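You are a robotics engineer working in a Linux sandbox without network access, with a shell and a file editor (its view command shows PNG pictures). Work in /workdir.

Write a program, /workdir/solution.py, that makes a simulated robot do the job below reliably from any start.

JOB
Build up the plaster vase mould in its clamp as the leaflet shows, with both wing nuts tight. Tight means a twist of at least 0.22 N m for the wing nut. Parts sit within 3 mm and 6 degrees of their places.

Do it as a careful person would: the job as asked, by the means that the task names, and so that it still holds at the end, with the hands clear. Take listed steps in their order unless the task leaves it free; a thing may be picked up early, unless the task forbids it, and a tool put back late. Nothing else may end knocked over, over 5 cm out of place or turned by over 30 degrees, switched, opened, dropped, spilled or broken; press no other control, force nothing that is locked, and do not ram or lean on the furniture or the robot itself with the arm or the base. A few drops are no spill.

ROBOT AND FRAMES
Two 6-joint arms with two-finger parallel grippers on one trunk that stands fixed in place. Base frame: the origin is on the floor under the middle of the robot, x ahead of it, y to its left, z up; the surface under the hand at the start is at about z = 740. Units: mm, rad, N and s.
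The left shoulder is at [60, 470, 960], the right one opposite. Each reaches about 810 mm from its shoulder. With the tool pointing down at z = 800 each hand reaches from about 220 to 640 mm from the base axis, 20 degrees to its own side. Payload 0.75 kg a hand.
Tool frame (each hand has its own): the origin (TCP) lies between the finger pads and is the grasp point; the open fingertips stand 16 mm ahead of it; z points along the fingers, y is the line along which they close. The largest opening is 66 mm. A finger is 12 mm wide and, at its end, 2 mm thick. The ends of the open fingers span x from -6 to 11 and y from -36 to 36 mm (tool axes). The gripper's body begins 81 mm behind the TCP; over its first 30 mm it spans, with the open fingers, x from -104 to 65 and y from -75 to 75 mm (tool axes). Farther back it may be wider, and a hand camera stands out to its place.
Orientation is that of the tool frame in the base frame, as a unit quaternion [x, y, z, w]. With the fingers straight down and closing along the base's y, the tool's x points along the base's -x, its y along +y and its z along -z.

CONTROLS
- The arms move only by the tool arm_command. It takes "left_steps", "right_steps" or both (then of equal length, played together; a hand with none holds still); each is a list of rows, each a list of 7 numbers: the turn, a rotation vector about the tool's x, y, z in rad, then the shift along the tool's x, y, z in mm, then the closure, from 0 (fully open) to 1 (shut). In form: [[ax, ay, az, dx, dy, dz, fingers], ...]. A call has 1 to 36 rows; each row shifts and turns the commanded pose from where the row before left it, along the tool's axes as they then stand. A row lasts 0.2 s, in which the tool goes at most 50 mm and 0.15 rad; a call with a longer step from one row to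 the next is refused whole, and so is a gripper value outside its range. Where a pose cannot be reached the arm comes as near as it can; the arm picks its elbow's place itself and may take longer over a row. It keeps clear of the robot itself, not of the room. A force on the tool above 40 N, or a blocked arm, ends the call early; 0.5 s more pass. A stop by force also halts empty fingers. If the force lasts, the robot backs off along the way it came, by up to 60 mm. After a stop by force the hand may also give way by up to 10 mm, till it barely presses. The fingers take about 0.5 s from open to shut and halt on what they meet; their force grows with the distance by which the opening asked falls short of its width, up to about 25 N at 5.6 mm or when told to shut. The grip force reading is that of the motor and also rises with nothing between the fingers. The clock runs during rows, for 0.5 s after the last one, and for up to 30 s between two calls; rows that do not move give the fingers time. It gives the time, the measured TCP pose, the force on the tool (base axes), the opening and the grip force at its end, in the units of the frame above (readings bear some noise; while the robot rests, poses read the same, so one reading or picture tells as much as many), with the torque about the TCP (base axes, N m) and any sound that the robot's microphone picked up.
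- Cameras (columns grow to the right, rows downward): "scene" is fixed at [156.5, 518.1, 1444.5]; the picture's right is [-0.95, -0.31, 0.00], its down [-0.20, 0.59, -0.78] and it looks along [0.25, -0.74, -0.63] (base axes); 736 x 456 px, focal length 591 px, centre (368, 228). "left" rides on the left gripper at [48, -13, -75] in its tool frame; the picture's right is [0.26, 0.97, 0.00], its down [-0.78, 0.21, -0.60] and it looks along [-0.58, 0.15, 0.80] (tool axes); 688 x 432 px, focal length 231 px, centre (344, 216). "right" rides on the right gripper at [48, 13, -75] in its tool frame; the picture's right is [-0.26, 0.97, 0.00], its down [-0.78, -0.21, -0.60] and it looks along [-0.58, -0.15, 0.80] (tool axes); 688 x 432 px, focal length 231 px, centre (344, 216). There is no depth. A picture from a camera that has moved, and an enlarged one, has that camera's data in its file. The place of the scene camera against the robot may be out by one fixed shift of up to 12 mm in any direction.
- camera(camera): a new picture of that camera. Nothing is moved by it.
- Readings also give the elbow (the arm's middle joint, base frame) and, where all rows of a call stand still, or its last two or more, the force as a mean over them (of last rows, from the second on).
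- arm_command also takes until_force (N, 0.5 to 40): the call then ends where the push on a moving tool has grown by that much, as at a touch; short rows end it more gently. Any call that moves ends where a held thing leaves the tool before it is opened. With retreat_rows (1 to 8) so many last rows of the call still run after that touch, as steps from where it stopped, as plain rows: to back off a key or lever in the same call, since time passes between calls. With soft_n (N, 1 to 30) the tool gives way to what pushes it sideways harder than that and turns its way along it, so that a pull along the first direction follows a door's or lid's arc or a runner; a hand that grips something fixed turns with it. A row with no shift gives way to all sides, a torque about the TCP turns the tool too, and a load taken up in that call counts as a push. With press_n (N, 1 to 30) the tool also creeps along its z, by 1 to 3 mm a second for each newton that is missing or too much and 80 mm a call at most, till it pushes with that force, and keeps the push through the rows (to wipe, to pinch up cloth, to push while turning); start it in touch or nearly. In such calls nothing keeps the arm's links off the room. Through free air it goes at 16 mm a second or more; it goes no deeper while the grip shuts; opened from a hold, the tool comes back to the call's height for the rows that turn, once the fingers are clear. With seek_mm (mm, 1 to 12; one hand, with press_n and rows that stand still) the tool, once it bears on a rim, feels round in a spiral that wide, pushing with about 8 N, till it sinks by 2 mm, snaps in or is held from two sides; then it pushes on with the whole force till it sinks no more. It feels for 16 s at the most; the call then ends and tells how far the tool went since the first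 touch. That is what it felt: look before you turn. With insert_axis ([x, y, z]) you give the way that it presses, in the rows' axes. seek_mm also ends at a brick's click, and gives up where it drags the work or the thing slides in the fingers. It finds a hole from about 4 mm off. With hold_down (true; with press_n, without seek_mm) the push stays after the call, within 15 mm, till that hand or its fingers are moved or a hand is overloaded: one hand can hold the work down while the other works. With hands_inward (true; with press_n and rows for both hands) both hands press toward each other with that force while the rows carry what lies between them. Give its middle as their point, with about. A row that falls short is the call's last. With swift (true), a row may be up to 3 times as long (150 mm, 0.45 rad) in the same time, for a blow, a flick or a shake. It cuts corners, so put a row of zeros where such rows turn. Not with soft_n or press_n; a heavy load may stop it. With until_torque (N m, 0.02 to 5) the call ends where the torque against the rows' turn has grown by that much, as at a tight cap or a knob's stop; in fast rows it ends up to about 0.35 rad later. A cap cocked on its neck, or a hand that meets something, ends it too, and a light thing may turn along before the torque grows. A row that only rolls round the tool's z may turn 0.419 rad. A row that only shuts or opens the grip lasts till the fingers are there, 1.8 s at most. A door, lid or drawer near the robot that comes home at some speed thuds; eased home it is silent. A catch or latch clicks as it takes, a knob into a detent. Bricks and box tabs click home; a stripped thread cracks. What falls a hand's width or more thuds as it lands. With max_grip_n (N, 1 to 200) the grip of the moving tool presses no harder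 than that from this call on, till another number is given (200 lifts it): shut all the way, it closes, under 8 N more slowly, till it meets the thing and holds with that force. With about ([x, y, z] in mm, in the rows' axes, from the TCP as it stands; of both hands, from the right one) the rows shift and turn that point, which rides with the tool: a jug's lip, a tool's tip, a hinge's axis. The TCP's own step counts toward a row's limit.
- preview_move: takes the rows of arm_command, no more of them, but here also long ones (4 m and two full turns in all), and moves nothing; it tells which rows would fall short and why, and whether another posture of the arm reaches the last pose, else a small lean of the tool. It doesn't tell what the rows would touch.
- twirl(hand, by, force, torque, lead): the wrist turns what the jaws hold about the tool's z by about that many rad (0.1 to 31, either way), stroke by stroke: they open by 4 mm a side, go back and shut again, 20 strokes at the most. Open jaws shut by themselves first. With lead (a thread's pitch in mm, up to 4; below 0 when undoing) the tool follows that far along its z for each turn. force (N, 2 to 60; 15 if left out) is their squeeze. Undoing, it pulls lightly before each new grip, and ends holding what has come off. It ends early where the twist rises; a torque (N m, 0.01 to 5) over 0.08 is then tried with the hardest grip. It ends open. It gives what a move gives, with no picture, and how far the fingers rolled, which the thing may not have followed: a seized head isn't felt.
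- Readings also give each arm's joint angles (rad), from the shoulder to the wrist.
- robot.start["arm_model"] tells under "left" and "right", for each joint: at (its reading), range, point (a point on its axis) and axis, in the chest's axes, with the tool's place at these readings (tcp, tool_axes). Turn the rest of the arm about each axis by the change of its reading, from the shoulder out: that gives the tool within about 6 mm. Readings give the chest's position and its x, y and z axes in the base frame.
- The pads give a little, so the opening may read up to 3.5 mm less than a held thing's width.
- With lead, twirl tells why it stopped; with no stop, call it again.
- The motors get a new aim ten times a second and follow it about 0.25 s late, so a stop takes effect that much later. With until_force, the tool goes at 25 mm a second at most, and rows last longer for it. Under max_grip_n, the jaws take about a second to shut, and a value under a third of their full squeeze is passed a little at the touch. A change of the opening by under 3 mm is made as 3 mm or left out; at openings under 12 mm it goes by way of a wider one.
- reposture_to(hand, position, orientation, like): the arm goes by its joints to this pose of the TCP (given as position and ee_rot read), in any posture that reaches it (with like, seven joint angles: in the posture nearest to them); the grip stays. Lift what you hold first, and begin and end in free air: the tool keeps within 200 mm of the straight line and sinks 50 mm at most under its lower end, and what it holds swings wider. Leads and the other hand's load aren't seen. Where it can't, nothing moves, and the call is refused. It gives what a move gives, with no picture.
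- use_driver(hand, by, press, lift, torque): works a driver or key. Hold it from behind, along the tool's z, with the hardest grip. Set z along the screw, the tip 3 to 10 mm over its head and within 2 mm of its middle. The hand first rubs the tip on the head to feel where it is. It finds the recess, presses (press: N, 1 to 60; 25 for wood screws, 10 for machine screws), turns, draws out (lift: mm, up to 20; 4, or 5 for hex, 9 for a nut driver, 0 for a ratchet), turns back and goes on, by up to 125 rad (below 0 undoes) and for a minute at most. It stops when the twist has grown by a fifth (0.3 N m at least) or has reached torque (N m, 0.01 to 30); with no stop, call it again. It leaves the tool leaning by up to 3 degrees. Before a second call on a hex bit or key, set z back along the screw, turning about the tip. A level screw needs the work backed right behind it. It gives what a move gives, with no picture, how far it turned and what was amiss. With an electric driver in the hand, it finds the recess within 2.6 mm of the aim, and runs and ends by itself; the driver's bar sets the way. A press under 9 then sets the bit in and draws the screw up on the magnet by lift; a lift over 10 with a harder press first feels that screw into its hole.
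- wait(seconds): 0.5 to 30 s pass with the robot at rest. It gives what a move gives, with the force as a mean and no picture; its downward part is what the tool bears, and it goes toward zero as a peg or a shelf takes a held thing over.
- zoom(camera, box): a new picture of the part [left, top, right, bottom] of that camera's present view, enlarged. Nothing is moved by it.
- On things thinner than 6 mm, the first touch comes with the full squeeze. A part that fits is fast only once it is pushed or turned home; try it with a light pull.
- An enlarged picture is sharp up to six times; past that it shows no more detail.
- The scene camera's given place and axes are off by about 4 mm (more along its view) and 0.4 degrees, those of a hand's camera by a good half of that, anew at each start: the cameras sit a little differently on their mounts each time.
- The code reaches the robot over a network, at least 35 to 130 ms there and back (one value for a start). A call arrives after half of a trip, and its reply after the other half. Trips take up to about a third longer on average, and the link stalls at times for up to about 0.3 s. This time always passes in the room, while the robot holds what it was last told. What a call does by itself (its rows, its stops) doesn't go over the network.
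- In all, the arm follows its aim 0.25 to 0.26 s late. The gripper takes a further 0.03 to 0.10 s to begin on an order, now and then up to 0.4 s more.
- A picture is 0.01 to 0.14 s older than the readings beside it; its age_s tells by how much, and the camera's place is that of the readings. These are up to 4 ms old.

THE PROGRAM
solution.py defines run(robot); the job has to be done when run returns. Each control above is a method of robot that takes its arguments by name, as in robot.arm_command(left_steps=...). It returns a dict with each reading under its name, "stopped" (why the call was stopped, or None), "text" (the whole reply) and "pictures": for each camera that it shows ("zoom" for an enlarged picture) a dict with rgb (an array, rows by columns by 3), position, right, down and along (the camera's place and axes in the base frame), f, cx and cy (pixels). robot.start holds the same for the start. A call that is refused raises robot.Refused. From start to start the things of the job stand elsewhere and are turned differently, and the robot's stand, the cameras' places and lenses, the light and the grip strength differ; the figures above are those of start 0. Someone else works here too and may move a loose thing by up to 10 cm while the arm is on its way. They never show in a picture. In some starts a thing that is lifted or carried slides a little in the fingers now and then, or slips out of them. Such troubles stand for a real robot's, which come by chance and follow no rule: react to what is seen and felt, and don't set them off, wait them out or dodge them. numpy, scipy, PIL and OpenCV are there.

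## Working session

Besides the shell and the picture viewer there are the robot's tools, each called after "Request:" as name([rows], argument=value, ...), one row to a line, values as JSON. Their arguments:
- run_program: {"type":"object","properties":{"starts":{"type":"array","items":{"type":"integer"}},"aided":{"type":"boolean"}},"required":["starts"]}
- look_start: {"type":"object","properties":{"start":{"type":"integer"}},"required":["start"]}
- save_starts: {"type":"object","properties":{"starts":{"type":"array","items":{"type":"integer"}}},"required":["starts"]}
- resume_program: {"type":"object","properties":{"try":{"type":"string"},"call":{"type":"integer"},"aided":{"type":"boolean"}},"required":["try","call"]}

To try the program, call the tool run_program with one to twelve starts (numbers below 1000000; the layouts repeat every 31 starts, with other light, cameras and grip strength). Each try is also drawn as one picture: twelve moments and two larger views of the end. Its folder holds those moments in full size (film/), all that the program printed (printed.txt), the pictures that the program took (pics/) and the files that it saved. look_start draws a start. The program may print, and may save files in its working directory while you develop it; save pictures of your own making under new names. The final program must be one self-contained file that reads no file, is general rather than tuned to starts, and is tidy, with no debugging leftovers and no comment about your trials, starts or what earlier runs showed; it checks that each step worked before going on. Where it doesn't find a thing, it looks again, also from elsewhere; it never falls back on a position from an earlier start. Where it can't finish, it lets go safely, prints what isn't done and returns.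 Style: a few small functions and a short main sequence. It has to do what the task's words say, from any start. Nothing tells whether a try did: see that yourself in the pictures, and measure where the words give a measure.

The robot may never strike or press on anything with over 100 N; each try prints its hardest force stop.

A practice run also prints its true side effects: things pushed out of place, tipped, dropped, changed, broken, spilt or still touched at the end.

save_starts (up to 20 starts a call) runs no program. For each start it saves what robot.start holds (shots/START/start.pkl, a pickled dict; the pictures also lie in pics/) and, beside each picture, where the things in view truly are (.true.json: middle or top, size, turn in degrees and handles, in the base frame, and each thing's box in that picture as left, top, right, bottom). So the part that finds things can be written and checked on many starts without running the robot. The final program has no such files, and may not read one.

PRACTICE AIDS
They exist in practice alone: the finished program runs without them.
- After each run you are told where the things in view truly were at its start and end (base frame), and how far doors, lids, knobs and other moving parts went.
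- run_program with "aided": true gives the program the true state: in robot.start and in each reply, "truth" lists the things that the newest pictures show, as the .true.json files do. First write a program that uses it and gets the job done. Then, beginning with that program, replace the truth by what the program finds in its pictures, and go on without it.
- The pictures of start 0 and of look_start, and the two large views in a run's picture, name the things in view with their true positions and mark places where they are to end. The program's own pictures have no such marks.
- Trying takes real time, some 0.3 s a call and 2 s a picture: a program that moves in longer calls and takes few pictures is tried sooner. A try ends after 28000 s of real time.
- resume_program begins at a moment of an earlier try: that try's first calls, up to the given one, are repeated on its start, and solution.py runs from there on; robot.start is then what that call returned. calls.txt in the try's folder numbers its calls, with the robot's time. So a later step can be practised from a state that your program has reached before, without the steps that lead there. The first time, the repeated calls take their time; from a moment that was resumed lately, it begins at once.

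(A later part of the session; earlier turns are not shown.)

```bash
cd /workdir && cat src/s7*.py
```

```text
# --------------------------------------------------------------- planning

Grasp = collections.namedtuple("Grasp", "pose width opening twist use cost")


def grasps(point, yaws, leans, width, opening, depth=5, twist=0, use="final", cost=0, frame=np.eye(4)):
    """Grasps whose fingertips go down to a point, with the lowest depth mm of their pads centred on it.
    The fingers close across the heading yaw and lean along it. With twist they come in askew and
    turn the thing as they close. use is "final" if the grasp may put the thing in its place, "give"
    if it leaves room for the other hand, "level" if it suits only a thing that has not rolled, else "shift"."""
    outline = np.array([[-16.1, 0, -24], [-1.7, 0, 16.44], [8, 0, 16.44], [16.1, 0, -24]])
    found = []
    for lean in turn(Y, PI - np.array(leans) * DEG):
        x, _, z = apply(lean, sample(outline[:-1], outline[1:], .5)[0]).T
        x = x[z < z.min() + depth]
        tips = shift(-(x.min() + x.max()) / 2, 0, -z.min()) @ lean
        poses = frame @ shift(*point) @ turn(Z, np.array(yaws) * DEG) @ tips
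        found += [Grasp(T, width, opening, twist * DEG, use, cost) for T in poses]
    return found


def nut_grasps():
    """Across the wing tips from above; for a lying nut also by the hub's ends, or across it."""
    lying = functools.partial(grasps, depth=7, frame=inv(LYING))
    return [*grasps((0, 0, 8), (-90, 90), range(-28, 29, 4), 38, 54, 10),
            *lying((0, -5.5, 5.5), (0, 180), range(-21, 22, 7), 11, 24, use="give"),
            *lying((0, -5.5, 5.5), (0, 180), (-42, -35, -28, 28, 35, 42), 11, 24, use="shift", cost=3),
            *lying((0, -5.5, 9), (-20, 20, 160, 200), LEANS, 14, 30, use="shift", cost=8),
            *lying((0, -16, 2.5), (-90, 90), LEANS, 38, 54, use="level", cost=2),
            *lying((0, -16, 2.5), (-90, 90), (-50, -45, -40, 40, 45, 50), 38, 54, use="level", cost=4),
            *lying((5, -9.7, 2), (45, 65, 225, 245), LEANS, 32, 48, use="level", cost=7),
            *lying((-5, -9.7, 2), (-45, -65, 135, 115), LEANS, 32, 48, use="level", cost=7)]


AROUND, LEANS = range(0, 360, 15), range(-42, 43, 7)
GRASPS = {
    "foot piece": grasps((0, 0, 18.7), AROUND, LEANS, 36, 56),
    "mould half": [g for twist in (0, -15, 15, -30, 30) for lean in range(-30, 31, 5) for g in grasps(
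        (0, 22, 64.5), (0, 180), [lean], 29, 42 + abs(twist) / 3, 9, twist, cost=abs(twist) / 8 + (lean / 15) ** 2)]
    + [g for side in (-1, 1) for g in grasps(
        (22.6 * side, 20.3, 62), (-48 * side, 180 - 48 * side), LEANS, 44, 58, 10, use="shift", cost=12)]
    + [g for side in (-1, 1) for yaw in (73, 86) for g in grasps(
        (26.5 * side, 5, 64), (-yaw * side, 180 - yaw * side), range(-42, 43, 6), 26, 42, 8, use="shift", cost=14)],
    "band": [g for y in (-1, 1) for way in (-1, 1) for g in grasps(
        (0, 52 * y, 3), [90 * y * way], way * np.arange(-40, -9, 5), 13, 30, cost=5 * (way < 0))],
    "collar": grasps((0, 0, 12), AROUND, LEANS, 54, OPEN, 6),
    "bar": [g for opening in (64, 56) for g in grasps(
        (0, 0, 2.8), (0, 180), range(-36, 37, 4), 46, opening, cost=(64 - opening) / 4)],
    "wing nut": nut_grasps()}
BODY = body_shape()


def obstacles(world, but=()):
    """(shape, pose) of all that stands in a hand's way."""
    found = [(t.shape, t.pose) for t in world.things if t.pose is not None and not t.holder and t not in but]
    if world.clamp.pose is not None:
        found.append((fence_shape(world.back), shift(*world.clamp.pose[:3, 3])))
    return found


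def hand(T, opening):
    return [(finger_shape(opening), T), (BODY, T)]


def clearance(shape, T, others, limit=25.0):
    """For each pose of a shape, its distance from the nearest of the others, if under limit."""
    gaps = np.full(len(T), limit)
    for other, U in others:
        M = inv(U) @ T
        middle = apply(M, shape.middle[None])[:, 0]
        near = norm(middle - middle.clip(other.low, other.high), axis=1) < shape.radius + limit
        if near.any():
            gaps[near] = np.min([gaps[near], other.gaps(apply(M[near], shape.wire), limit),
                                 shape.gaps(apply(inv(M[near]), other.wire), limit)], 0)
    return gaps


def stand_clearance(points):
    """How far rows of points keep from the room that the robot reserves for its own stand."""
    return (points[..., ::2] - [185, 833]).max(-1).min(-1)


def arm_clearance(arm, T, others, opening=OPEN):
    """The same for the gripper's body and the forearm, and with the table and the robot's stand."""
    _, elbow, wrist, _, read = arm.frames(arm.joints(T)[0])
    forearm = np.linspace(elbow[:, :3, 3], wrist[:, :3, 3], 16, axis=1)
    return np.min([*(shape.gaps(apply(inv(U), forearm), 75) - 50 for shape, U in others),
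                   clearance(BODY, T, others), BODY.lowest(T),
                   stand_clearance(apply(read, BODY.wire)) + 11,
                   stand_clearance(apply(read, finger_shape(opening).wire)) + 1], 0)


def clear_of(T, up=40):
    """The pose from which the fingers come in to a grasp at T."""
    return shift(z=up) @ T @ shift(z=-15)


def strain(arm, T, margin=1.0):
    """How awkward it is to work at the tool poses T; infinite if the arm cannot."""
    costs = np.full(T.shape[:-2], np.inf)
    upright = (T[..., 2, 2] < -.6) & (BODY.lowest(T) > 0)
    q, possible = arm.joints(T[upright])
    q, upright[upright] = q[possible], possible
    F, cost = arm.forward(q), 8 * (1 + T[upright][:, 2, 2])
    possible = stand_clearance(apply(F, np.vstack(BODY.corners))) > -12
    for q in (q, arm.inverse(clear_of(F))):
        room = np.minimum(q - arm.low, arm.high - q)
        possible &= (room > margin * np.array([0, .02, .1, .1, .05, .1])).all(-1)
        cost += 2.5 * (np.maximum(0, 1 - room / [.3, .1, .5, 2.2, .4, .5]) ** 2).sum(-1)
    costs[upright] = np.where(possible, cost, np.inf)
    return costs


def crowding(arm, grasp, T, others, finger_room):
    """The cost of what stands near the hand while it works at T."""
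    T = np.array([T, clear_of(T, 0), clear_of(T, 20), clear_of(T)])
    gap = min(arm_clearance(arm, T, others, grasp.opening).min() + 2,
              clearance(finger_shape(grasp.opening), T, finger_room).min())
    return max(0, 40 / (gap + 1) - 2) if gap > 1 else np.inf


def free_spots(world, thing, others, gap):
    """Poses on the table in which a thing could be set down."""
    clamp = world.clamp.pose[:2, 3]
    points = lattice(clamp + [[-195, -195], [101, 261]], 1.9 * gap, TABLE)
    T = (shift(*points.T)[:, None] @ turn(Z, np.arange(12) * PI / 6)).reshape(-1, 4, 4)
    T = np.concatenate([T @ rest for rest in thing.rests[:2]])
    T = T[apply(T, thing.shape.wire)[..., 0].min(1) > clamp[0] - 235]
    return np.random.default_rng(0).permutation(T[clearance(thing.shape, T, others, gap) == gap])[:900]


def air_spots(giver):
    """Poses in which one hand can hold a nut out to the other."""
    facing = turn(Z, PI * (giver.sign < 0)) @ turn(X, PI / 4) @ turn(Z, np.array([-25, 0, 25]) * DEG)
    return [*shift(320, 0, 850) @ facing, *shift(320, 0, 940) @ facing]


def cheapest(leave, arrive, goal, first):
    """The best chain of (stop, option) pairs from stop 0 to a goal, by way of one of the first stops."""
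    value = np.where(goal, 0, np.inf)
    for _ in range(4):
        onward = arrive + value[:, None]
        value = np.where(goal, 0, (leave + onward.min(0)).min(1))
    chain, stop = [], 0
    while not goal[stop]:
        allowed = onward if chain else np.where(first[:, None], onward, np.inf)
        total = leave[stop] + allowed.min(0)
        if not np.isfinite(total.min()) or len(chain) > 10:
            return []
        chain += [(stop, total.argmin()), (allowed[:, total.argmin()].argmin(), total.argmin())]
        stop = chain[-1][0]
    return chain


def rules(thing, stops, options):
    """Extra costs of leaving each stop with each option, and of arriving there."""
    kind, giver = (np.array(column)[:, None] for column in list(zip(*stops))[1:])
    use, sign = np.array([g.use for _, g in options]), np.array([arm.sign for arm, _ in options])
    takes, gives = (use == "final") & (sign == -giver), (use == "give") & (sign == giver)
    leave = np.where(giver, takes, (kind == "start") & (not thing.holder) | (kind == "table") & (use != "level"))
    arrive = np.where(kind == "air", gives, (kind == "table") | (kind == "goal") & (use == "final"))
    if thing.holder:
        leave[:, -1] = kind[:, 0] == "start"
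    extra = [12 + g.cost + 30 * (g.use == "level" and thing.disturbed and not thing.holder) for _, g in options]
    return np.where(leave, extra, np.inf), np.where(arrive, 6 * thing.relays * (kind == "table"), np.inf)


Leg = collections.namedtuple("Leg", "arm grasp end kind room")


def plan(world, thing, direct=True, ahead=()):
    """The first leg of the best way to bring a thing to its seat, by way of the table or the other hand if
    need be; unless direct it leads to the table, clear of the (shape, pose) that will be there (ahead).
    Gives the arm, the grasp, the thing's pose at the leg's end, the kind of that stop, and the room
    that the whole way needs."""
    holder, options = thing.holder, list(itertools.product(world.arms, GRASPS[thing.name]))
    now, loose = obstacles(world, [thing]), obstacles(world, [thing, *(t for t in world.things if t.placed)])
    stops = [(world.where(thing), "start", holder.sign if holder and holder.grasp.use == "give" else 0)]
    stops += [(T, "goal", 0) for T in thing.seat.on() @ thing.seat.places]
    if thing in world.nuts:
        stops += [(T, "air", arm.sign) for arm in world.arms for T in air_spots(arm)]
    if holder:
        options.append((holder, holder.grasp._replace(pose=inv(thing.pose), twist=0, cost=0)))

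    def crowded(stop, k, k_before):
        (place, kind, giver), (arm, grasp) = stops[stop], options[k]
        others = now + [(shape, U) for shape, U in ahead if shape.colour and kind != "start"]
        if giver == -arm.sign:
            others += hand(T[stop, k_before], options[k_before][1].width)
        if kind == "start" and finger_shape(grasp.opening).lowest(T[stop, k]) < .3:
            return np.inf
        seated = kind == "goal" or kind == "start" and thing.placed
        extra = 2 * grasp.cost * (kind == "goal" and thing is not world.halves[0])
        if kind == "goal" and thing in world.nuts:
            extra += min(strain(arm, (place @ turn(Z, -.8) @ grasp.pose)[None], .5)[0], 30)
        return extra + crowding(arm, grasp, T[stop, k], others, loose if seated else others)

    for gap in (0, 20.0, 9.0)[not direct:]:
        stops += [(T, "table", 0) for T in free_spots(world, thing, now + list(ahead), gap)] if gap else []
        kind = np.array([kind for _, kind, _ in stops])
        T = np.array([place for place, _, _ in stops])[:, None] @ np.array([g.pose for _, g in options])
        T[0] = [entry(world, thing, g) for _, g in options]
        leave, arrive = rules(thing, stops, options)
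        cost, checked = np.full(leave.shape, np.inf), set()
        for arm in world.arms:
            wanted = np.isfinite(np.minimum(leave, arrive)) & [a is arm for a, _ in options]
            cost[wanted] = strain(arm, T[wanted]) + 1
        if holder:
            cost[1:, -1], cost[0, -1] = strain(holder, T[1:, -1], .2), 0
            checked.add((0, len(options) - 1))
        first = direct | (kind == "table")
        while not checked.issuperset(chain := cheapest(leave + cost, arrive + cost, kind == "goal", first)):
            for pair, before in zip(chain, [(0, -1), *chain]):
                cost[pair] += 0 if pair in checked else crowded(*pair, before[1]) - 1
            checked.update(chain)
        if chain and (gap or sum(cost[pair] for pair in chain) < 9 * len(chain)):
            needed = [(thing.shape, stops[stop][0]) for stop, _ in chain[1::2]]
            needed += [part for pair in chain for part in hand(T[pair], options[pair[1]][1].opening)]
            return Leg(*options[chain[1][1]], *stops[chain[1][0]][:2], needed)
    raise NoWay(f"found no way to move the {thing.name}")


def entry(world, thing, grasp):
    """The tool pose in which the open fingers come round a thing."""
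    T = world.where(thing)
    if grasp.use == "level":
        T = T @ turn(Z, -np.arctan(T[2, 0] / (T[2, 1] + 1e-9)))
    return T @ turn(Z, grasp.twist) @ grasp.pose


def eased(length):
    """Fractions of a way, slow at both ends, one for each row."""
    return (1 - np.cos(np.linspace(0, PI, int(np.ceil(length / 22)) + 2))) / 2


def rising(arm, q, height):
    """Joint path that raises the hand from q, drawing it in where the arm would be too short."""
    T, wrist = arm.forward(q), arm.frames(q)[2][:3, 3] - arm.base[:3, 3]
    up = height * eased(height)
    reach = np.sqrt(np.maximum(max(norm(wrist), 590) ** 2 - (wrist[2] + up) ** 2, 0)) / norm(wrist[:2])
    path = arm.inverse(shift(*np.outer(wrist[:2], np.minimum(reach - 1, 0)), up) @ T)
    return np.clip(path, np.minimum(arm.low, q), np.maximum(arm.high, q))


def room(world, arm, T):
    """For each tool pose, how far the hand and what it holds keep from all else."""
    other, opening = world.other(arm), round(arm.width if arm.held else OPEN * (1 - arm.closure))
    others = obstacles(world) + hand(other.tool(), other.width)
    gaps = [arm_clearance(arm, T, others, opening) + 5]
    for shape, U in [(finger_shape(opening), T)] + ([(arm.held.shape, T @ arm.held.pose)] if arm.held else []):
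        gaps += [clearance(shape, U, others), shape.lowest(U)]
    return np.min(gaps, 0)


def route(world, arm, q):
    """Joint paths to q: up and across, as high as the hand has to go, and then down. None if there is no clear way."""
    def rated(path, escape=False):
        gaps = room(world, arm, arm.tool(path))
        return path, ((25 - gaps) ** 2).sum() / 10 + 1e4 * (gaps.min() < (min(0, gaps[0] - 2) if escape else 0))

    @functools.cache
    def lift(at_end, height):
        return rated(rising(arm, q if at_end else arm.q, height), True)

    best = None, 1e4
    for i, j in sorted(itertools.product((0, 40, 80, 130, 190), repeat=2), key=sum):
        cost = (i + j) / 4
        if cost < best[1] and (cost := cost + lift(False, i)[1] + lift(True, j)[1]) < best[1]:
            up, down = lift(False, i)[0], lift(True, j)[0]
            turned = down[-1] - up[-1]
            across, more = rated(up[-1] + turned * eased(norm(turned * [600, 600, 400, 250, 250, 250]))[:, None])
            if cost + more < best[1]:
                best = ([*up[1:-1], *across], list(down[-2::-1]) * (j > 0)), cost + more
    return best[0]


def draw_out(world, arm):
    """Takes the hand a little way from what is too near or overhangs it."""
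    steps = np.vstack([np.zeros(3), [0, 0, 30], *(ring(r, z, n=12) for r in (15, 30, 45) for z in (0, 20))])
    half_way, T = shift(*steps.T / 2) @ arm.tool(), shift(*steps.T) @ arm.tool()
    merit = np.minimum(room(world, arm, T), 12) + np.minimum(room(world, arm, half_way), 6) - norm(steps, axis=1) / 15
    arm.move(T[np.argmax(merit - 99 * ~arm.joints(T)[1])], step=4)


def ways(world, arm, T):
    q, possible = arm.joints(T)
    if not possible:
        raise Trouble(f"the {arm.side} arm does not reach")
    paths = route(world, arm, q)
    if paths is None:
        draw_out(world, arm)
        paths = route(world, arm, q)
    if paths is None:
        raise Trouble(f"found no clear way for the {arm.side} arm")
    return paths


def travel(world, arm, T):
    over, down = ways(world, arm, T)
    arm.follow(over + down)
```

```bash
cd /workdir && cat src/s8*.py
```

```text
# ---------------------------------------------------------------- looking

def look(world, arm, anew=None):
    """Takes a picture with an arm's camera and learns from it. Returns which things were there."""
    arm.view = View(world.robot.camera(camera=arm.side)["pictures"][arm.side])
    world.moved(arm)
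    return world.see(arm, anew)


def park(world, arm):
    T = shift(230, 400 * arm.sign, 1080) @ turn(Y, PI)
    if norm((arm.tool() - T)[:3, 3]) > 70:
        travel(world, arm, T)


def call_up(world, arm):
    """Gets the other arm out of this one's way, unless it is holding something out."""
    if not world.other(arm).held:
        park(world, world.other(arm))


def view_from(world, arm, point, yaw, distance=370):
    """Points the camera past the open fingers at a place, leaning as far as the reach demands.
    Returns whether it got there."""
    eye = arm.lens[:3, 3] + distance * np.array([-.2, .05 * arm.sign, .98])
    T = shift(*point) @ turn(Z, yaw) @ turn(Y, PI - np.arange(-5, 36, 5) * DEG) @ shift(*-eye)
    cost = strain(arm, T) + (25 - arm_clearance(arm, T, obstacles(world)))
    if cost.min() < 20:
        with contextlib.suppress(Trouble):
            call_up(world, arm)
            arm.closure = 0.0
            travel(world, arm, T[cost.argmin()])
            return True
    return False


def bench(world):
    """The part of the table on which things may lie."""
    return world.clamp.pose[:2, 3] + [[-260, -330], [200, 330]]


def find_clamp(world):
    zone = np.array([[300, -300], [700, 250]])
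    for y, arm in itertools.product((-30, -130, 70), world.arms):
        if view_from(world, arm, (470, y, TABLE), -45 * DEG * arm.sign, 400):
            look(world, arm)
            T, score = search(world, world.clamp, [Shot(world, arm, zone)], zone)
            world.put(world.clamp, T @ turn(Z, PI * (np.sin(heading(T)) < 0)), [40, 40, .1, .05, .05, 10])
            world.learn(world.relative(arm, world.clamp)[1], np.diag(np.array([6, 6, 1e3, 9, 9, .04]) ** -2.), np.zeros(6))
            if world.measure(arm, world.clamp) and world.clamp.support > .65:
                return
            world.clamp.pose = None
    raise Trouble("the clamp was not found")


def locate(world, thing, shots, zone):
    """Searches pictures for a thing; it stays as it was thought to be if they do not show it."""
    before, thing.pose = thing.pose, None
    T, score = search(world, thing, shots, zone)
    thing.pose = before
    if score > .32:
        world.put(thing, T, thing.on_table(4))
    return score > .32


def survey(world, turned=0.0):
    """Looks over the table from both sides and searches for the things that are lost."""
    shots = []
    for arm in world.arms:
        for x, y, yaw in ((0, 0, -45), (-140, 190, 0), (90, 190, 0), (-20, 200, -60)):
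            if view_from(world, arm, world.clamp.pose[:3, 3] + [x, y * arm.sign, 0], yaw * DEG * arm.sign + turned):
                look(world, arm)
                shots.append(Shot(world, arm, bench(world)))
    for thing in world.things:
        if thing.pose is None and locate(world, thing, shots, bench(world)):
            x, y, z = (apply(thing.pose, thing.shape.wire) - world.clamp.pose[:3, 3]).T
            world.back = int(np.max((x - z / 2 + 10)[abs(y + 50) < 215], initial=world.back))


def search_for_lost(world):
    """Looks over the table, each time from other sides, till all things are found."""
    for turned in (0, .4, -.4, None):
        lost = [thing for thing in world.things if thing.pose is None]
        if lost and turned is None:
            raise Trouble(f"the {lost[0].name} was not found")
        for thing in lost:
            thing.placed = False
        if lost:
            survey(world, turned)


def locate_near(world, arm, thing, reach):
    """Searches an arm's last picture round the place where a thing lay."""
    zone = thing.pose[:2, 3] + [[-reach], [reach]]
    return (locate(world, thing, [Shot(world, arm, bench(world))], zone) and world.measure(arm, thing)
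            and clearance(thing.shape, thing.pose[None], obstacles(world)[-1:])[0] > -10)


def misfit(thing):
    """The nearest place in a thing's seat, and its offset from there: sideways, upwards, tilt and turn."""
    places = thing.seat.on() @ thing.seat.places
    k = abs(wrap(heading(places) - heading(thing.pose))).argmin()
    v = vector(inv(places[k]) @ thing.pose)
    return places[k], np.array([norm(v[:2]), abs(v[2]), norm(v[3:5]) / DEG, abs(v[5]) / DEG * (len(places) < 3)])


def fit_in_seat(world, arm, thing):
    """Fits a thing in the clamp. It is taken to lie right down in it, unless the picture shows it tipped."""
    place, wide = misfit(thing)[0], [3, 3, 5, 8, 8, 3]
    if thing in world.nuts:
        turned = shift(*place[:2, 3], thing.pose[2, 3]) @ turn(Z, heading(thing.pose) + np.arange(6) * PI / 6)
        return world.choose(arm, thing, [(T, [.7, .7, 4, 1.5, 1.5, 12], 0) for T in turned])

    def level():
        return shift(*thing.pose[:2, 3], place[2, 3]) @ turn(Z, heading(thing.pose)), [4, 4, .3, .3, .3, 3], .3

    tipped = [place @ shift(z=12) @ turn(axis, angle) for axis in (X, Y) for angle in (-.35, .35)]
    there = world.choose(arm, thing, [level(), *((T, wide, 0) for T in (thing.pose, *tipped))])
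    return world.choose(arm, thing, [level()]) if misfit(thing)[1][2] < 3.5 else there


def inspect(world, thing, yaws=(-45, 0, -80)):
    """Looks at a thing in the clamp from above, from one of some sides."""
    thought, middle = thing.pose, apply(thing.pose, thing.shape.middle[None])[0]
    for arm, yaw in itertools.product(sorted(world.arms, key=lambda a: norm(a.tool()[:3, 3] - middle)), yaws):
        if view_from(world, arm, middle, yaw * DEG * arm.sign, 270):
            world.put(thing, thought, [3, 3, 5, 8, 8, 3])
            look(world, arm)
            thing.pose = thought
            if fit_in_seat(world, arm, thing):
                return
    thing.pose = None
    raise Trouble(f"the {thing.name} does not show in the clamp")


def find_again(world, arm, thing):
    """Checks a thing's pose from close by; someone may have moved it."""
    world.loosen(thing, [1.5, 1.5, 0, 0, 0, 1.5])
    if look(world, arm)[thing] and thing.support > .6:
        return
    world.doubt(arm)
    thing.disturbed = True
    if thing.placed:
        inspect(world, thing)
    elif not thing.holder and not locate_near(world, arm, thing, 130):
        thing.pose = None
    raise Trouble(f"the {thing.name} is not where it was")


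def check_hold(world, arm, slide=.5):
    """Measures how the held thing sits in the fingers. Returns how far it has moved in them, or None
    if it does not show there."""
    thing, before = arm.held, apply(arm.held.pose, arm.held.shape.wire)
    for spread in (slide, 4):
        world.loosen(thing, spread * np.array([1, .3, 1, 1, 3, 1]))
        seen = look(world, arm, thing if spread > slide else None)[thing]
        if arm.width > 4 and (seen is None or seen and (thing.support > .6 or spread > slide)):
            return norm(apply(thing.pose, thing.shape.wire) - before, axis=1).max()
    return None


def confirm_hold(world, arm, slide=.5):
    moved = check_hold(world, arm, slide)
    if moved is None:
        raise Trouble(f"the {arm.held.name} does not show in the fingers")
    if moved > 8:
        raise Slid(f"the {arm.held.name} has slid in the fingers")


# --------------------------------------------------------------- handling

def reach_for(world, arm, thing, grasp):
    """Brings the open fingers round a thing. Returns whether they got there."""
    call_up(world, arm)
    arm.closure = 1 - grasp.opening / OPEN
    travel(world, arm, clear_of(entry(world, thing, grasp)))
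    find_again(world, arm, thing)
    arm.move(clear_of(entry(world, thing, grasp), 15))
    find_again(world, arm, thing)
    T = entry(world, thing, grasp)
    arm.move(clear_of(T, 0), T @ shift(z=-10))
    arm.trim(T @ shift(z=-10), TIPS, [1.5, 1.5, 3, .04, .04, .04])
    if norm(arm.offset(T @ shift(z=-10), TIPS)[:3]) > 6:
        return False
    arm.move(T, step=4)
    return True


def pick(world, arm, thing, grasp):
    """Takes a thing from where it lies, or from the other hand."""
    giver, placed = thing.holder, thing.placed
    if reach_for(world, arm, thing, grasp):
        T, lay = arm.tool(), world.where(thing)
        arm.grip(0)
        if -6.5 < arm.width - grasp.width < 5 + grasp.cost:
            arm.held, arm.grasp, thing.disturbed, thing.placed = thing, grasp, True, False
            spread = [1.5, 1, 1.5, 2.5, 6, 3 + min(16, 2 * grasp.cost) * (grasp.use != "final")]
            world.put(thing, inv(T) @ lay @ turn(Z, grasp.twist), spread, arm)
            if giver:
                giver.held = None
                giver.grip(giver.width + 10)
                giver.move(giver.tool() @ shift(z=-50), step=5)
                park(world, giver)
            arm.move(shift(z=30) @ arm.tool(), step=6)
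            if check_hold(world, arm) is not None or giver:
                if clearance(thing.shape, world.where(thing)[None], obstacles(world)[-1:])[0] < 6:
                    draw_out(world, arm)
                return
            arm.move(T, step=4, touching=True)
            world.put(thing, lay, thing.on_table(3))
    let_go(arm, grasp.opening)
    thing.disturbed, thing.placed = True, placed
    world.loosen(thing, thing.on_table(5))
    find_again(world, arm, thing)
    raise Trouble(f"the fingers missed the {thing.name}")


def carry(world, arm, place):
    """Takes the held thing to a pose. It may swing or slide on the way, so it is looked at before it goes down."""
    for path in filter(None, ways(world, arm, place @ inv(arm.held.pose))):
        arm.follow(path)
        confirm_hold(world, arm)


def let_go(arm, opening):
    """Opens the fingers and backs out."""
    arm.held = None
    arm.grip(min(opening, OPEN))
    T = arm.tool()
    arm.move(clear_of(T, 0), clear_of(T), step=6)


def set_down(world, arm, spot):
    """Puts the held thing on the table, and looks where it has stayed."""
    thing = arm.held
    try:
        carry(world, arm, shift(z=30) @ spot)
    except Trouble as trouble:
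        if isinstance(trouble, Slid) or arm.width < 4:
            raise
        travel(world, arm, shift(z=30) @ spot @ inv(thing.pose))
    T = spot @ inv(thing.pose)
    T = shift(z=max(0, 1 - finger_shape(arm.width).lowest(T))) @ T
    arm.move(shift(z=8) @ T)
    arm.trim(shift(z=8) @ T, TIPS, [4, 4, 3, .02, .02, .06], 3)
    arm.sink((arm.tool() - T)[2, 3] + 1)
    world.put(thing, spot, thing.on_table(3.5))
    thing.relays += 1
    let_go(arm, arm.width + 12)
    if not look(world, arm)[thing] or thing in world.nuts:
        if not locate_near(world, arm, thing, 40):
            thing.pose = None


def put_aside(world, arm):
    """Sets what a hand holds down on a free spot nearby."""
    others = obstacles(world)
    spots = free_spots(world, arm.held, others, 9.0)
    T = spots @ inv(arm.held.pose)
    cost = strain(arm, T, .2) + norm((T - arm.tool())[:, :2, 3], axis=1) / 50 - clearance(arm.held.shape, spots, others)
    tried = np.argsort(cost)[:min(60, np.isfinite(cost).sum())]
    cost = cost[tried] + [crowding(arm, arm.grasp, U, others, others) for U in T[tried]]
    if not np.isfinite(cost).any():
        raise Trouble(f"found no spot for the {arm.held.name}")
    set_down(world, arm, spots[tried[cost.argmin()]])


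Seat = collections.namedtuple("Seat", "on places rim slack tolerance aside", defaults=[0])


def line_up(world, arm, target, slack):
    """Brings the held thing to rest 4 mm above the tool pose target(), within slack."""
    thing, size = arm.held, arm.held.shape.radius
    within = [slack, slack, 2, max(.015, .7 / size), max(.015, .7 / size), 1.4 * slack / size]

    def above():
        return arm.tool(arm.raised(arm.joints(target())[0], 4))

    arm.move(shift(z=6) @ above())
    confirm_hold(world, arm)
    arm.move(above(), step=3)
    for _ in range(3):
        arm.trim(above(), thing.pose[:3, 3], within, 6)
        confirm_hold(world, arm, .2)
        if abs(arm.offset(above(), thing.pose[:3, 3]) / within).max() < 1.6:
            break
    arm.settle(1)


def insert(world, arm, goal):
    """Lowers the held thing into its seat and lets go. seat.rim above it, it has to be within seat.slack."""
    thing, seat = arm.held, arm.held.seat
    place = inv(seat.on()) @ goal
    underside = thing.shape.wire[thing.shape.wire[:, 2] < .1]

    def target(up, aside=0):
        return shift(z=up) @ seat.on() @ place @ shift(y=aside) @ inv(thing.pose)

    def heights():
        return apply(inv(seat.on() @ place) @ world.where(thing), underside)[:, 2]

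    def sink_to(height):
        arm.sink(heights().mean() - height)
        for other in world.things:
            if other.placed:
                world.loosen(other, [.6, .6, .1, .1, .1, .4])
        check_hold(world, arm)

    carry(world, arm, target(seat.rim + 22, seat.aside ** 2) @ thing.pose)
    for guess in shift(*np.vstack([np.zeros((2, 3)), ring(2.5 * seat.slack, 0, n=5)[[0, 2, 4, 1, 3]]]).T):
        line_up(world, arm, lambda: guess @ target(seat.rim, seat.aside), seat.slack)
        if thing in world.nuts:
            if start_thread(world, arm):
                return leave_in_place(world, arm)
        else:
            sink_to(max(2, seat.rim - 9))
            if heights().mean() < seat.rim - 3 and heights().max() < seat.rim - 1:
                arm.move(target(3), step=2, touching=True)
                arm.trim(target(3, -.1 * seat.aside), thing.pose[:3, 3], [.7, .7, 2.5, .02, .02, .015], 5)
                sink_to(-1.5)
                if heights().mean() < 3.5:
                    return leave_in_place(world, arm)
        arm.move(shift(z=max(0, seat.rim + 8 - heights().mean())) @ arm.tool(), touching=True)
    raise Trouble(f"the {thing.name} does not go into its place")


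def leave_in_place(world, arm):
    world.put(arm.held, world.where(arm.held), [1.5, 1.5, 1.5, 1, 1, 2])
    arm.held.placed = True
    let_go(arm, arm.width + 12)


def sits(world, thing, ease):
    """Whether a thing is right in its place; in doubt it is looked at from a second side."""
    for yaws in (-45, 0, -80), (-80, 0, -45):
        inspect(world, thing, yaws)
        if thing in world.nuts or (misfit(thing)[1] < [min(thing.seat.tolerance + ease, 3), 2.8, 3.5, 4]).all():
            return True
    return False


def recover(world, thing):
    """After trouble: notes whether the thing has left the fingers. It may have stayed in its seat."""
    arm = thing.holder
    if arm and arm.width < 4:
        world.put(thing, world.where(thing), [3] * 6)
        thing.placed = (misfit(thing)[1][:2] < [12, 50]).all()
        thing.pose = misfit(thing)[0] if thing.placed else None
        with contextlib.suppress(Trouble):
            let_go(arm, OPEN)


def find_plan(world, thing, ahead=()):
    with contextlib.suppress(NoWay):
        return plan(world, thing, not ahead, ahead)
    return None


def make_room(world, thing):
    """Looks afresh at a thing for which no way was found, and moves aside what blocks it."""
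    if thing.holder:
        put_aside(world, thing.holder)
    elif not thing.placed:
        thing.pose = None
    search_for_lost(world)
    if find_plan(world, thing):
        return
    for other in (t for t in world.things[1:] if t is not thing and not t.placed):
        lay, other.pose = other.pose, None
        leg, other.pose = find_plan(world, thing), lay
        if leg and find_plan(world, other, leg.room):
            return bring(world, other, leg.room)
    raise Trouble(f"found no way to move the {thing.name}")


def bring(world, thing, ahead=()):
    """Puts a thing in its seat, unless it sits there; returns how often it was set in. If it is not its turn
    yet, only moves it clear of what will be there first (ahead), to where it can be had afterwards."""
    direct, troubles, seatings, blocked = not ahead, 0, 0, False
    for _ in range(40):
        search_for_lost(world)
        if blocked and not ahead:
            make_room(world, thing)
        try:
            if thing.placed and sits(world, thing, abs(seatings - 1) / 2):
                return seatings
            leg = plan(world, thing, direct, ahead)
            if leg.arm is not thing.holder:
                pick(world, leg.arm, thing, leg.grasp)
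            elif leg.kind == "air":
                carry(world, leg.arm, leg.end)
            elif leg.kind == "goal":
                insert(world, leg.arm, leg.end)
                seatings += 1
            else:
                set_down(world, leg.arm, leg.end)
                if ahead:
                    return 0
            direct, blocked = direct or not (ahead or thing.holder), False
        except Slid as trouble:
            note(trouble)
        except Trouble as trouble:
            troubles, blocked = troubles + 1, isinstance(trouble, NoWay)
            recover(world, thing)
            if troubles > 7 or blocked and ahead:
                raise
            note(trouble)
            direct = not ahead and (blocked or not thing.holder or troubles % 2)
    raise Trouble(f"the {thing.name} does not get to its place")


def note(trouble):
    print("Trying again:", trouble)


# --------------------------------------------------------------- screwing

def start_thread(world, arm):
    """Turns the held nut a little way onto its rod, pressing lightly. Returns whether it then resists a pull."""
    nut = arm.held
    arm.follow(arm.raised(arm.q, -np.arange(2, 11, 2)), touching=True)
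    axis = shift(*world.where(nut)[:3, 3])
    path, possible = arm.joints(axis @ turn(Z, -np.arange(1, 11) * 6 * DEG) @ inv(axis) @ shift(z=-2) @ arm.tool())
    possible &= (abs(np.diff([arm.q, *path], axis=0)).max(1) < .3) & (path[:, 2] > min(.42, arm.q[2]))
    path = path[np.logical_and.accumulate(possible)]
    if len(path):
        arm.follow(path, touching=True)
    low = arm.tool()[2, 3]
    with contextlib.suppress(Trouble):
        arm.follow(arm.raised(arm.q, [4, 8]), touching=True)
    if arm.tool()[2, 3] > low + 3.5:
        return False
    arm.follow(arm.raised(arm.q, [-.5]), touching=True)
    return True


def fork_post(world, nut):
    """The arm, and the tilt of its hand, with which a nut is best turned."""
    tilts = turn(Z, np.arange(12) * PI / 6)[:, None] @ turn(Y, np.arange(0, 29, 2) * DEG)
    tilts = (tilts @ turn(Z, -np.arange(12) * PI / 6)[:, None]).reshape(-1, 1, 4, 4)
    T = shift(*nut.pose[:3, 3]) @ tilts @ turn(Y, PI) @ turn(Z, np.arange(4) * PI / 2) @ shift(z=-26)
    cost = np.array([strain(arm, T, .5).min(1) for arm in world.arms]) + 40 * (1 - tilts[:, 0, 2, 2])
    side, k = np.unravel_index(cost.argmin(), cost.shape)
    return world.arms[side], tilts[k, 0]


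def fork_pose(world, arm, nut, tilt):
    """The hand with its fingertips on both sides of the hub, between the wings, rolled well back."""
    height = world.bar.pose[2, 3] + 14 + 6 + 15 * np.sqrt(1 - tilt[2, 2] ** 2)
    T = shift(*nut.pose[:2, 3], height) @ tilt @ turn(Z, heading(nut.pose) + np.array([0, PI])) @ turn(Y, PI)
    T = T @ turn(Z, .25) @ shift(z=-16.44)
    return T[abs(arm.joints(T)[0][:, 5] + 1.3).argmin()]


def stroke(world, arm, nut, tilt, torque):
    """Turns a nut as far as the wrist goes, with the open fingers as a fork. Returns whether it resists with that torque."""
    arm.closure = 1 - 26 / OPEN
    travel(world, arm, fork_pose(world, arm, nut, tilt) @ shift(z=-30))
    find_again(world, arm, nut)
    T = fork_pose(world, arm, nut, tilt)
    arm.move(T @ shift(z=-18), T, step=5, touching=True)
    arm.trim(T, np.array([0, 0, 16.44]), [1.5, 1.5, 1.5, .06, .06, .15], 4)
    start, tight = arm.q[5], False
    if arm.roll(2.85 - arm.aim[5], until_torque=.15):
        while arm.aim[5] < 2.95 and not tight:
            arm.roll(.04)
            tight = arm.twist > torque
    nut.pose = nut.pose @ turn(Z, -max(0, arm.q[5] - start - .6))
    world.loosen(nut, [.3, .3, .7, .5, .5, 12])
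    arm.roll(arm.q[5] - .3 - arm.aim[5])
    arm.send([arm.aim])
    arm.move(arm.tool() @ shift(z=-30), step=6)
    return tight


def screw(world, nut, torque):
    """Runs a nut down onto the bar and tightens it. Returns whether that worked."""
    arm, tilt = fork_post(world, nut)
    call_up(world, arm)
    for _ in range(22):
        try:
            if stroke(world, arm, nut, tilt, torque):
                find_again(world, arm, nut)
                if (nut.pose - world.bar.pose)[2, 3] < 18.5:
                    return True
        except Trouble as trouble:
            note(trouble)
            if nut.pose is None:
                break
    return False
```

```bash
cd /workdir && cat src/s9*.py; cat dev/harness.py dev/x1.py dev/x5.py dev/res.py
```

```text
# ------------------------------------------------------------------- job

def assign_seats(world):
    """Where the parts go, as the leaflet shows. Each is centred on those that it stands on."""
    def on(*things):
        def base():
            middle = np.mean([(t if t.placed and t.pose is not None else world.clamp).pose[:2, 3] for t in things], 0)
            return shift(*middle - world.clamp.pose[:2, 3]) @ world.clamp.pose
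        return base

    def places(z, count, x=0, first=0):
        return shift(x, 0, z) @ turn(Z, first + np.arange(count) * 2 * PI / count)

    clamp, foot, mould = on(world.clamp), on(world.foot, world.foot, world.clamp), on(*world.halves)
    world.halves.sort(key=lambda half: -half.pose[0, 3])
    world.nuts.sort(key=lambda nut: nut.pose[1, 3])
    world.foot.seat = Seat(clamp, places(18, 2), 8, .8, 1.6)
    world.halves[0].seat = Seat(foot, places(36, 1, first=PI), 10, .8, 2, 2)
    world.halves[1].seat = Seat(foot, places(36, 1), 10, .8, 2, 4)
    world.band.seat = Seat(mould, places(80.5, 2), 36, .8, 2.5)
    world.collar.seat = Seat(mould, places(108.5, 24), 8, .7, 2)
    world.bar.seat = Seat(clamp, places(138.5, 2), 24, .5, 2.5)
    for nut, x in zip(world.nuts, (-ROD_X, ROD_X)):
        nut.seat = Seat(clamp, places(159, 24, x), 3, .5, 3)


def fetch_forward(world):
    """Moves the later parts out from behind the clamp while the hands can still get at them."""
    stack = [world.foot, *world.halves, world.band, world.collar, world.bar]
    for k, thing in enumerate([*stack[3:], *world.nuts], 3):
        search_for_lost(world)
        ahead = [(t.shape, world.clamp.pose @ t.seat.places[0]) for t in stack[:k]]
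        x, y = thing.pose[:2, 3] - world.clamp.pose[:2, 3]
        if x > 50 and abs(y) < 190 and not thing.disturbed and find_plan(world, thing, ahead):
            with contextlib.suppress(Trouble):
                bring(world, thing, ahead)
            if thing.holder:
                put_aside(world, thing.holder)


def close_mould(world):
    """Sets in the far half, slides the near one against it, and sees that neither has shifted the other."""
    search_for_lost(world)
    if not find_plan(world, world.halves[0]):
        world.halves.reverse()
        world.halves[0].seat, world.halves[1].seat = world.halves[1].seat, world.halves[0].seat
    for k, half in enumerate(world.halves * 3):
        if not bring(world, half) and k > 1:
            return


def fasten(world, nut, torque):
    for _ in range(3):
        bring(world, nut)
        if screw(world, nut, torque):
            return
    raise Trouble("a wing nut does not get tight")


def build(world):
    find_clamp(world)
    search_for_lost(world)
    assign_seats(world)
    fetch_forward(world)
    bring(world, world.foot)
    fetch_forward(world)
    close_mould(world)
    for thing in world.band, world.collar, world.bar:
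        bring(world, thing)
    fasten(world, world.nuts[0], SNUG)
    fasten(world, world.nuts[1], TIGHT)
    fasten(world, world.nuts[0], TIGHT)


def withdraw(world, arm):
    """Puts down what the hand still holds, and takes the hand clear of the work."""
    for _ in range(3):
        with contextlib.suppress(Trouble):
            if arm.held:
                put_aside(world, arm)
    with contextlib.suppress(Trouble):
        if arm.held:
            arm.move(shift(z=-arm.held.shape.lowest(world.where(arm.held))) @ arm.tool(), until_force=8)
            let_go(arm, arm.width + 12)
        park(world, arm)


def run(robot):
    world = World(robot)
    try:
        build(world)
        print("The mould is built up in its clamp and both wing nuts are tight.")
    except (Trouble, robot.Refused) as trouble:
        missing = [thing.name for thing in world.things[1:] if not thing.placed]
        print(f"Not finished: {trouble}. Not in place: {', '.join(missing) or 'nothing'}. The wing nuts are not both tight.")
    for arm in world.arms:
        withdraw(world, arm)

# ======================= development harness =======================
import pickle, time, os, sys, traceback
np.set_printoptions(precision=1, suppress=True, linewidth=220)
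class Dbg: calls = 0; pics = 0; t0 = time.time(); f = None; truth = None; world = None
def log(*a):
    if Dbg.f is None: Dbg.f = open('log.txt', 'w')
    print('%3d' % Dbg.calls, *a, file=Dbg.f, flush=True)
class Spy:
    def __init__(s, robot): s.r = robot; s.start = robot.start; s.Refused = robot.Refused
    def __getattr__(s, name):
        f = getattr(s.r, name)
        def g(**k):
            Dbg.calls += 1
            r = f(**k)
            if r.get('pictures'): Dbg.pic = list(r['pictures'].values())[0]
            if r.get('truth'): Dbg.truth = r['truth']
            if r.get('stopped'): log('STOPPED', name, r['stopped'])
            for l in r['text'].split('\n'):
                if 'sound' in l or 'heard' in l or 'short' in l or name in ('twirl',) and not l.startswith(('left', 'right', 'chest', 'clock')): log('TEXT', l[:200])
            return r
        return g
def fmt(v): return np.array2string(np.r_[v[:3], np.array(v[3:]) / DEG], separator=' ')
def overlay(w, arm, scale=1):
    v = arm.view; im = cv2.resize(np.uint8((v.rgb - 4).clip(0, 255)), None, fx=scale, fy=scale)
    for t in w.things:
        if t.pose is None: continue
        M = w.relative(arm, t)[0]; i = visible(v, t.shape, M, w.blockers(arm, t))
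        for u in (v.project(apply(M, t.shape.points[i])) + .5) * scale - .5: cv2.circle(im, (int(u[0] * 8), int(u[1] * 8)), 4, (255, 0, 0), -1, cv2.LINE_AA, 3)
    return im
_look = look
def look(world, arm, anew=None):
    before = arm.tool(); hb = arm.held.pose.copy() if arm.held else None
    state = pickle.dumps(snapshot(world))
    seen = _look(world, arm, anew)
    os.makedirs('ov', exist_ok=True); cv2.imwrite('ov/%03d.jpg' % Dbg.calls, overlay(world, arm)[..., ::-1]); open('ov/%03d.pkl' % Dbg.calls, 'wb').write(state)
    pickle.dump((arm.side, {**Dbg.pic, 'rgb': cv2.imencode('.png', np.asarray(Dbg.pic['rgb']))[1]}, Dbg.truth), open('ov/%03d.pic' % Dbg.calls, 'wb'))
    log('look', arm.side[0] + ' anew' * bool(anew), ' '.join('%s%s%d' % (t.name[:2], '' if s else '!', 100 * t.support) for t, s in seen.items() if s is not None), 'dtool', fmt(arm.offset(before, TIPS)),
        '' if hb is None else 'dheld' + fmt(vector(inv(hb) @ arm.held.pose)))
    return seen
def snapshot(w):
    return dict(arms=[{k: (tuple(v) if k == 'grasp' and v else v if k != 'held' or v is None else w.things.index(v)) for k, v in a.__dict__.items() if k not in ('robot', 'view', 'reply')} for a in w.arms],
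                things=[{k: (v if k != 'holder' or v is None else w.arms.index(v)) for k, v in t.__dict__.items() if k not in ('shape', 'rests', 'seat')} for t in w.things],
                cov=w.covariance, last=[w.last[a] for a in w.arms], back=w.back, calls=Dbg.calls, order=[w.things.index(t) for t in w.halves + w.nuts])
def restore(w, s):
    for a, d in zip(w.arms, s['arms']):
        a.__dict__.update(d); a.grasp = a.grasp and Grasp(*a.grasp); a.held = None if d['held'] is None else w.things[d['held']]
    for t, d in zip(w.things, s['things']):
        t.__dict__.update(d); t.holder = None if d['holder'] is None else w.arms[d['holder']]
    w.covariance, w.back, Dbg.calls = s['cov'], s['back'], s['calls']; w.last = dict(zip(w.arms, s['last']))
    order = s.get('order')
    if not order:
        far = lambda t: t.placed and not t.holder and t.pose is not None and t.pose[0, 3] - w.clamp.pose[0, 3] + 20 * t.pose[0, 1]
        order = sorted([4, 5], key=lambda i: -(far(w.things[i]) or 0)) + sorted([7, 8], key=lambda i: w.things[i].placed and w.things[i].pose[1, 3] - w.clamp.pose[1, 3])
    keep = [t.pose for t in w.things]
    for k, i in enumerate(order): w.things[i].pose = shift(-k, k)
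    assign_seats(w)
    for t, p in zip(w.things, keep): t.pose = p
def traced(name, show=lambda *a, **k: '', after=lambda r, *a, **k: None, owner=None):
    f = getattr(owner, name) if owner else globals()[name]
    def g(*a, **k):
        s = show(*a, **k)
        if s is not None: log(name.upper(), s, 't%d' % (time.time() - Dbg.t0))
        r = f(*a, **k); s = after(r, *a, **k)
        if s is not None: log(' ', name, s)
        return r
    if owner: setattr(owner, name, g)
    else: globals()[name] = g
def rel(w, t): return fmt(np.r_[(inv(w.clamp.pose) @ w.where(t))[:3, 3], vector(inv(w.clamp.pose) @ w.where(t))[3:]])
acos = lambda v: np.arccos(np.clip(v, -1, 1))
none = lambda *a, **k: None
traced('pick', lambda w, a, t, g: '%s %s w%g lean %d tw %d at %s' % (a.side, t.name, g.width, acos(-entry(w, t, g)[2, 2]) / DEG, g.twist / DEG, rel(w, t)), lambda r, w, a, t, g: 'in hand vs plan ' + fmt(vector(g.pose @ t.pose)))
traced('set_down'); traced('insert'); traced('put_aside'); traced('make_room'); traced('survey'); traced('find_clamp')
traced('travel', none, lambda r, w, a, T: fmt(a.offset(T, TIPS)))
traced('locate', none, lambda r, w, t, *s: '%s %s %s' % (t.name, r, rel(w, t) if r else ''))
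traced('search', none, lambda r, w, t, *a: '%s %.2f' % (t.name, r[1]))
traced('leave_in_place', lambda w, a: rel(w, a.held), lambda r, w, a, *_: ' '.join(t.name[:2] + rel(w, t) for t in w.things[1:] if t.pose is not None and norm((t.pose - w.clamp.pose)[:2, 3]) < 90))
traced('move', none, lambda r, a, *P, **k: '%s miss %s F %s' % ('touch' if k.get('touching') else '', fmt(a.offset(P[-1], a.held.pose[:3, 3] if a.held else TIPS)), np.array(a.reply[a.side + '_force'])), Arm)
traced('trim', none, lambda r, a, T, p, *_: '%s %s' % (r, fmt(a.offset(T, p))), Arm)
traced('grip', none, lambda r, a, o, *_, **k: '%g -> %.1f %.1fN' % (o, a.width, a.reply[a.side + '_finger_force']), Arm)
traced('roll', none, lambda r, a, by, **k: '%.2f -> %.2f aim %.2f twist %.2f F %s' % (by, a.q[5], a.aim[5], a.twist, np.array(a.reply[a.side + '_force'])), Arm)
traced('plan', none, lambda r, w, t, *a: '%s %s %s w%g lean %d t%d' % (r[0].side, r[3], r[1].use, r[1].width, acos(-(r[2] @ r[1].pose)[2, 2]) / DEG, time.time() - Dbg.t0))
traced('sits', none, lambda r, w, t, *a: '%s %s %s' % (t.name, r, misfit(t)[1]))
traced('inspect', none, lambda r, w, t, *y: '%s %s %s s%.2f' % (t.name, rel(w, t), misfit(t)[1], t.support)); traced('carry'); traced('draw_out')
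traced('sink', none, lambda r, a, d: '%.1f %s F %s' % (d, rel(Dbg.world, a.held), np.array(a.reply[a.side + '_force'])), Arm)
traced('check_hold', none, lambda r, w, a, *_: '%s %s' % (r and round(r, 1), rel(w, a.held)))
traced('start_thread', after=lambda r, w, a: '%s %s' % (r, rel(w, a.held)))
traced('follow', none, lambda r, a, P, **k: None if not k.get('touching') or len(P) > 12 or not a.held or a.held.name != 'wing nut' else '%s F %s' % (rel(Dbg.world, a.held), np.array(a.reply[a.side + '_force'])), Arm)
traced('fork_post', none, lambda r, w, n: '%s %d' % (r[0].side, acos(r[1][2, 2]) / DEG))
traced('fork_pose', none, lambda r, w, a, n, t: rel(w, n))
traced('screw', lambda w, *a: save(w) or ''); traced('bring', lambda w, t, *a: save(w) or t.name)
def note(t): log('TROUBLE', t)
def save(w):
    Dbg.world = w
    pickle.dump(snapshot(w), open('state%03d.pkl' % Dbg.calls, 'wb')); log('SAVED', Dbg.calls)
_run = run
def run(robot):
    try:
        _run(Spy(robot)); log('END t%d' % (time.time() - Dbg.t0))
    except Exception:
        log(traceback.format_exc()); print(traceback.format_exc()[-100:])
_build = build
def build(w):
    Dbg.world = w
    try:
        _build(w); log('DONE')
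    except Exception:
        log('FAILED', traceback.format_exc()); raise
def run(robot):
    w = resumed(robot)
    try:
        if not w.foot.placed: fetch_forward(w); bring(w, w.foot)
        if not any(h.placed or h.holder for h in w.halves): fetch_forward(w)
        if not w.band.placed and not w.band.holder: close_mould(w)
        for thing in w.band, w.collar, w.bar:
            if not thing.placed: bring(w, thing)
        for nut in w.nuts:
            if not nut.placed or nut.pose[2, 3] > 894.9: fasten(w, nut, .4)
        log('DONE t%d' % (time.time() - Dbg.t0)); print('DONE')
    except Exception:
        log('FAILED', traceback.format_exc()); print(traceback.format_exc()[-100:])
    for arm in w.arms: withdraw(w, arm)
"""res.py RUN CALL: writes dev/state.py with that saved state, for resume_program"""
import pickle,sys,base64,zlib,os
import numpy as np
run,call=sys.argv[1],int(sys.argv[2])
S=pickle.load(open('/workdir/runs/009_start1/log.pkl','rb'))['start']
S={k:v for k,v in S.items() if k not in('truth','text')}; S['pictures']={k:{a:b for a,b in v.items() if a!='rgb'} for k,v in S['pictures'].items()}
f=f'/workdir/runs/{run}/state{call:03d}.pkl'
if not os.path.exists(f): f=f'/workdir/runs/{run}/ov/{call:03d}.pkl'
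blob=base64.b64encode(zlib.compress(pickle.dumps((S,pickle.load(open(f,'rb')))))).decode()
open('/workdir/dev/state.py','w').write(f'''
def resumed(robot):
    import base64, zlib, types
    S, state = pickle.loads(zlib.decompress(base64.b64decode("{blob}")))
    w = World(types.SimpleNamespace(start=S)); restore(w, state); w.robot = Spy(robot); Dbg.world = w
    for a in w.arms:
        a.robot = w.robot; q = a.q; a.read(robot.start)
        if abs(q - a.q).max() > .01: a.aim = a.q + a.sag + a.PLAY * a.way
    return w
''')
```

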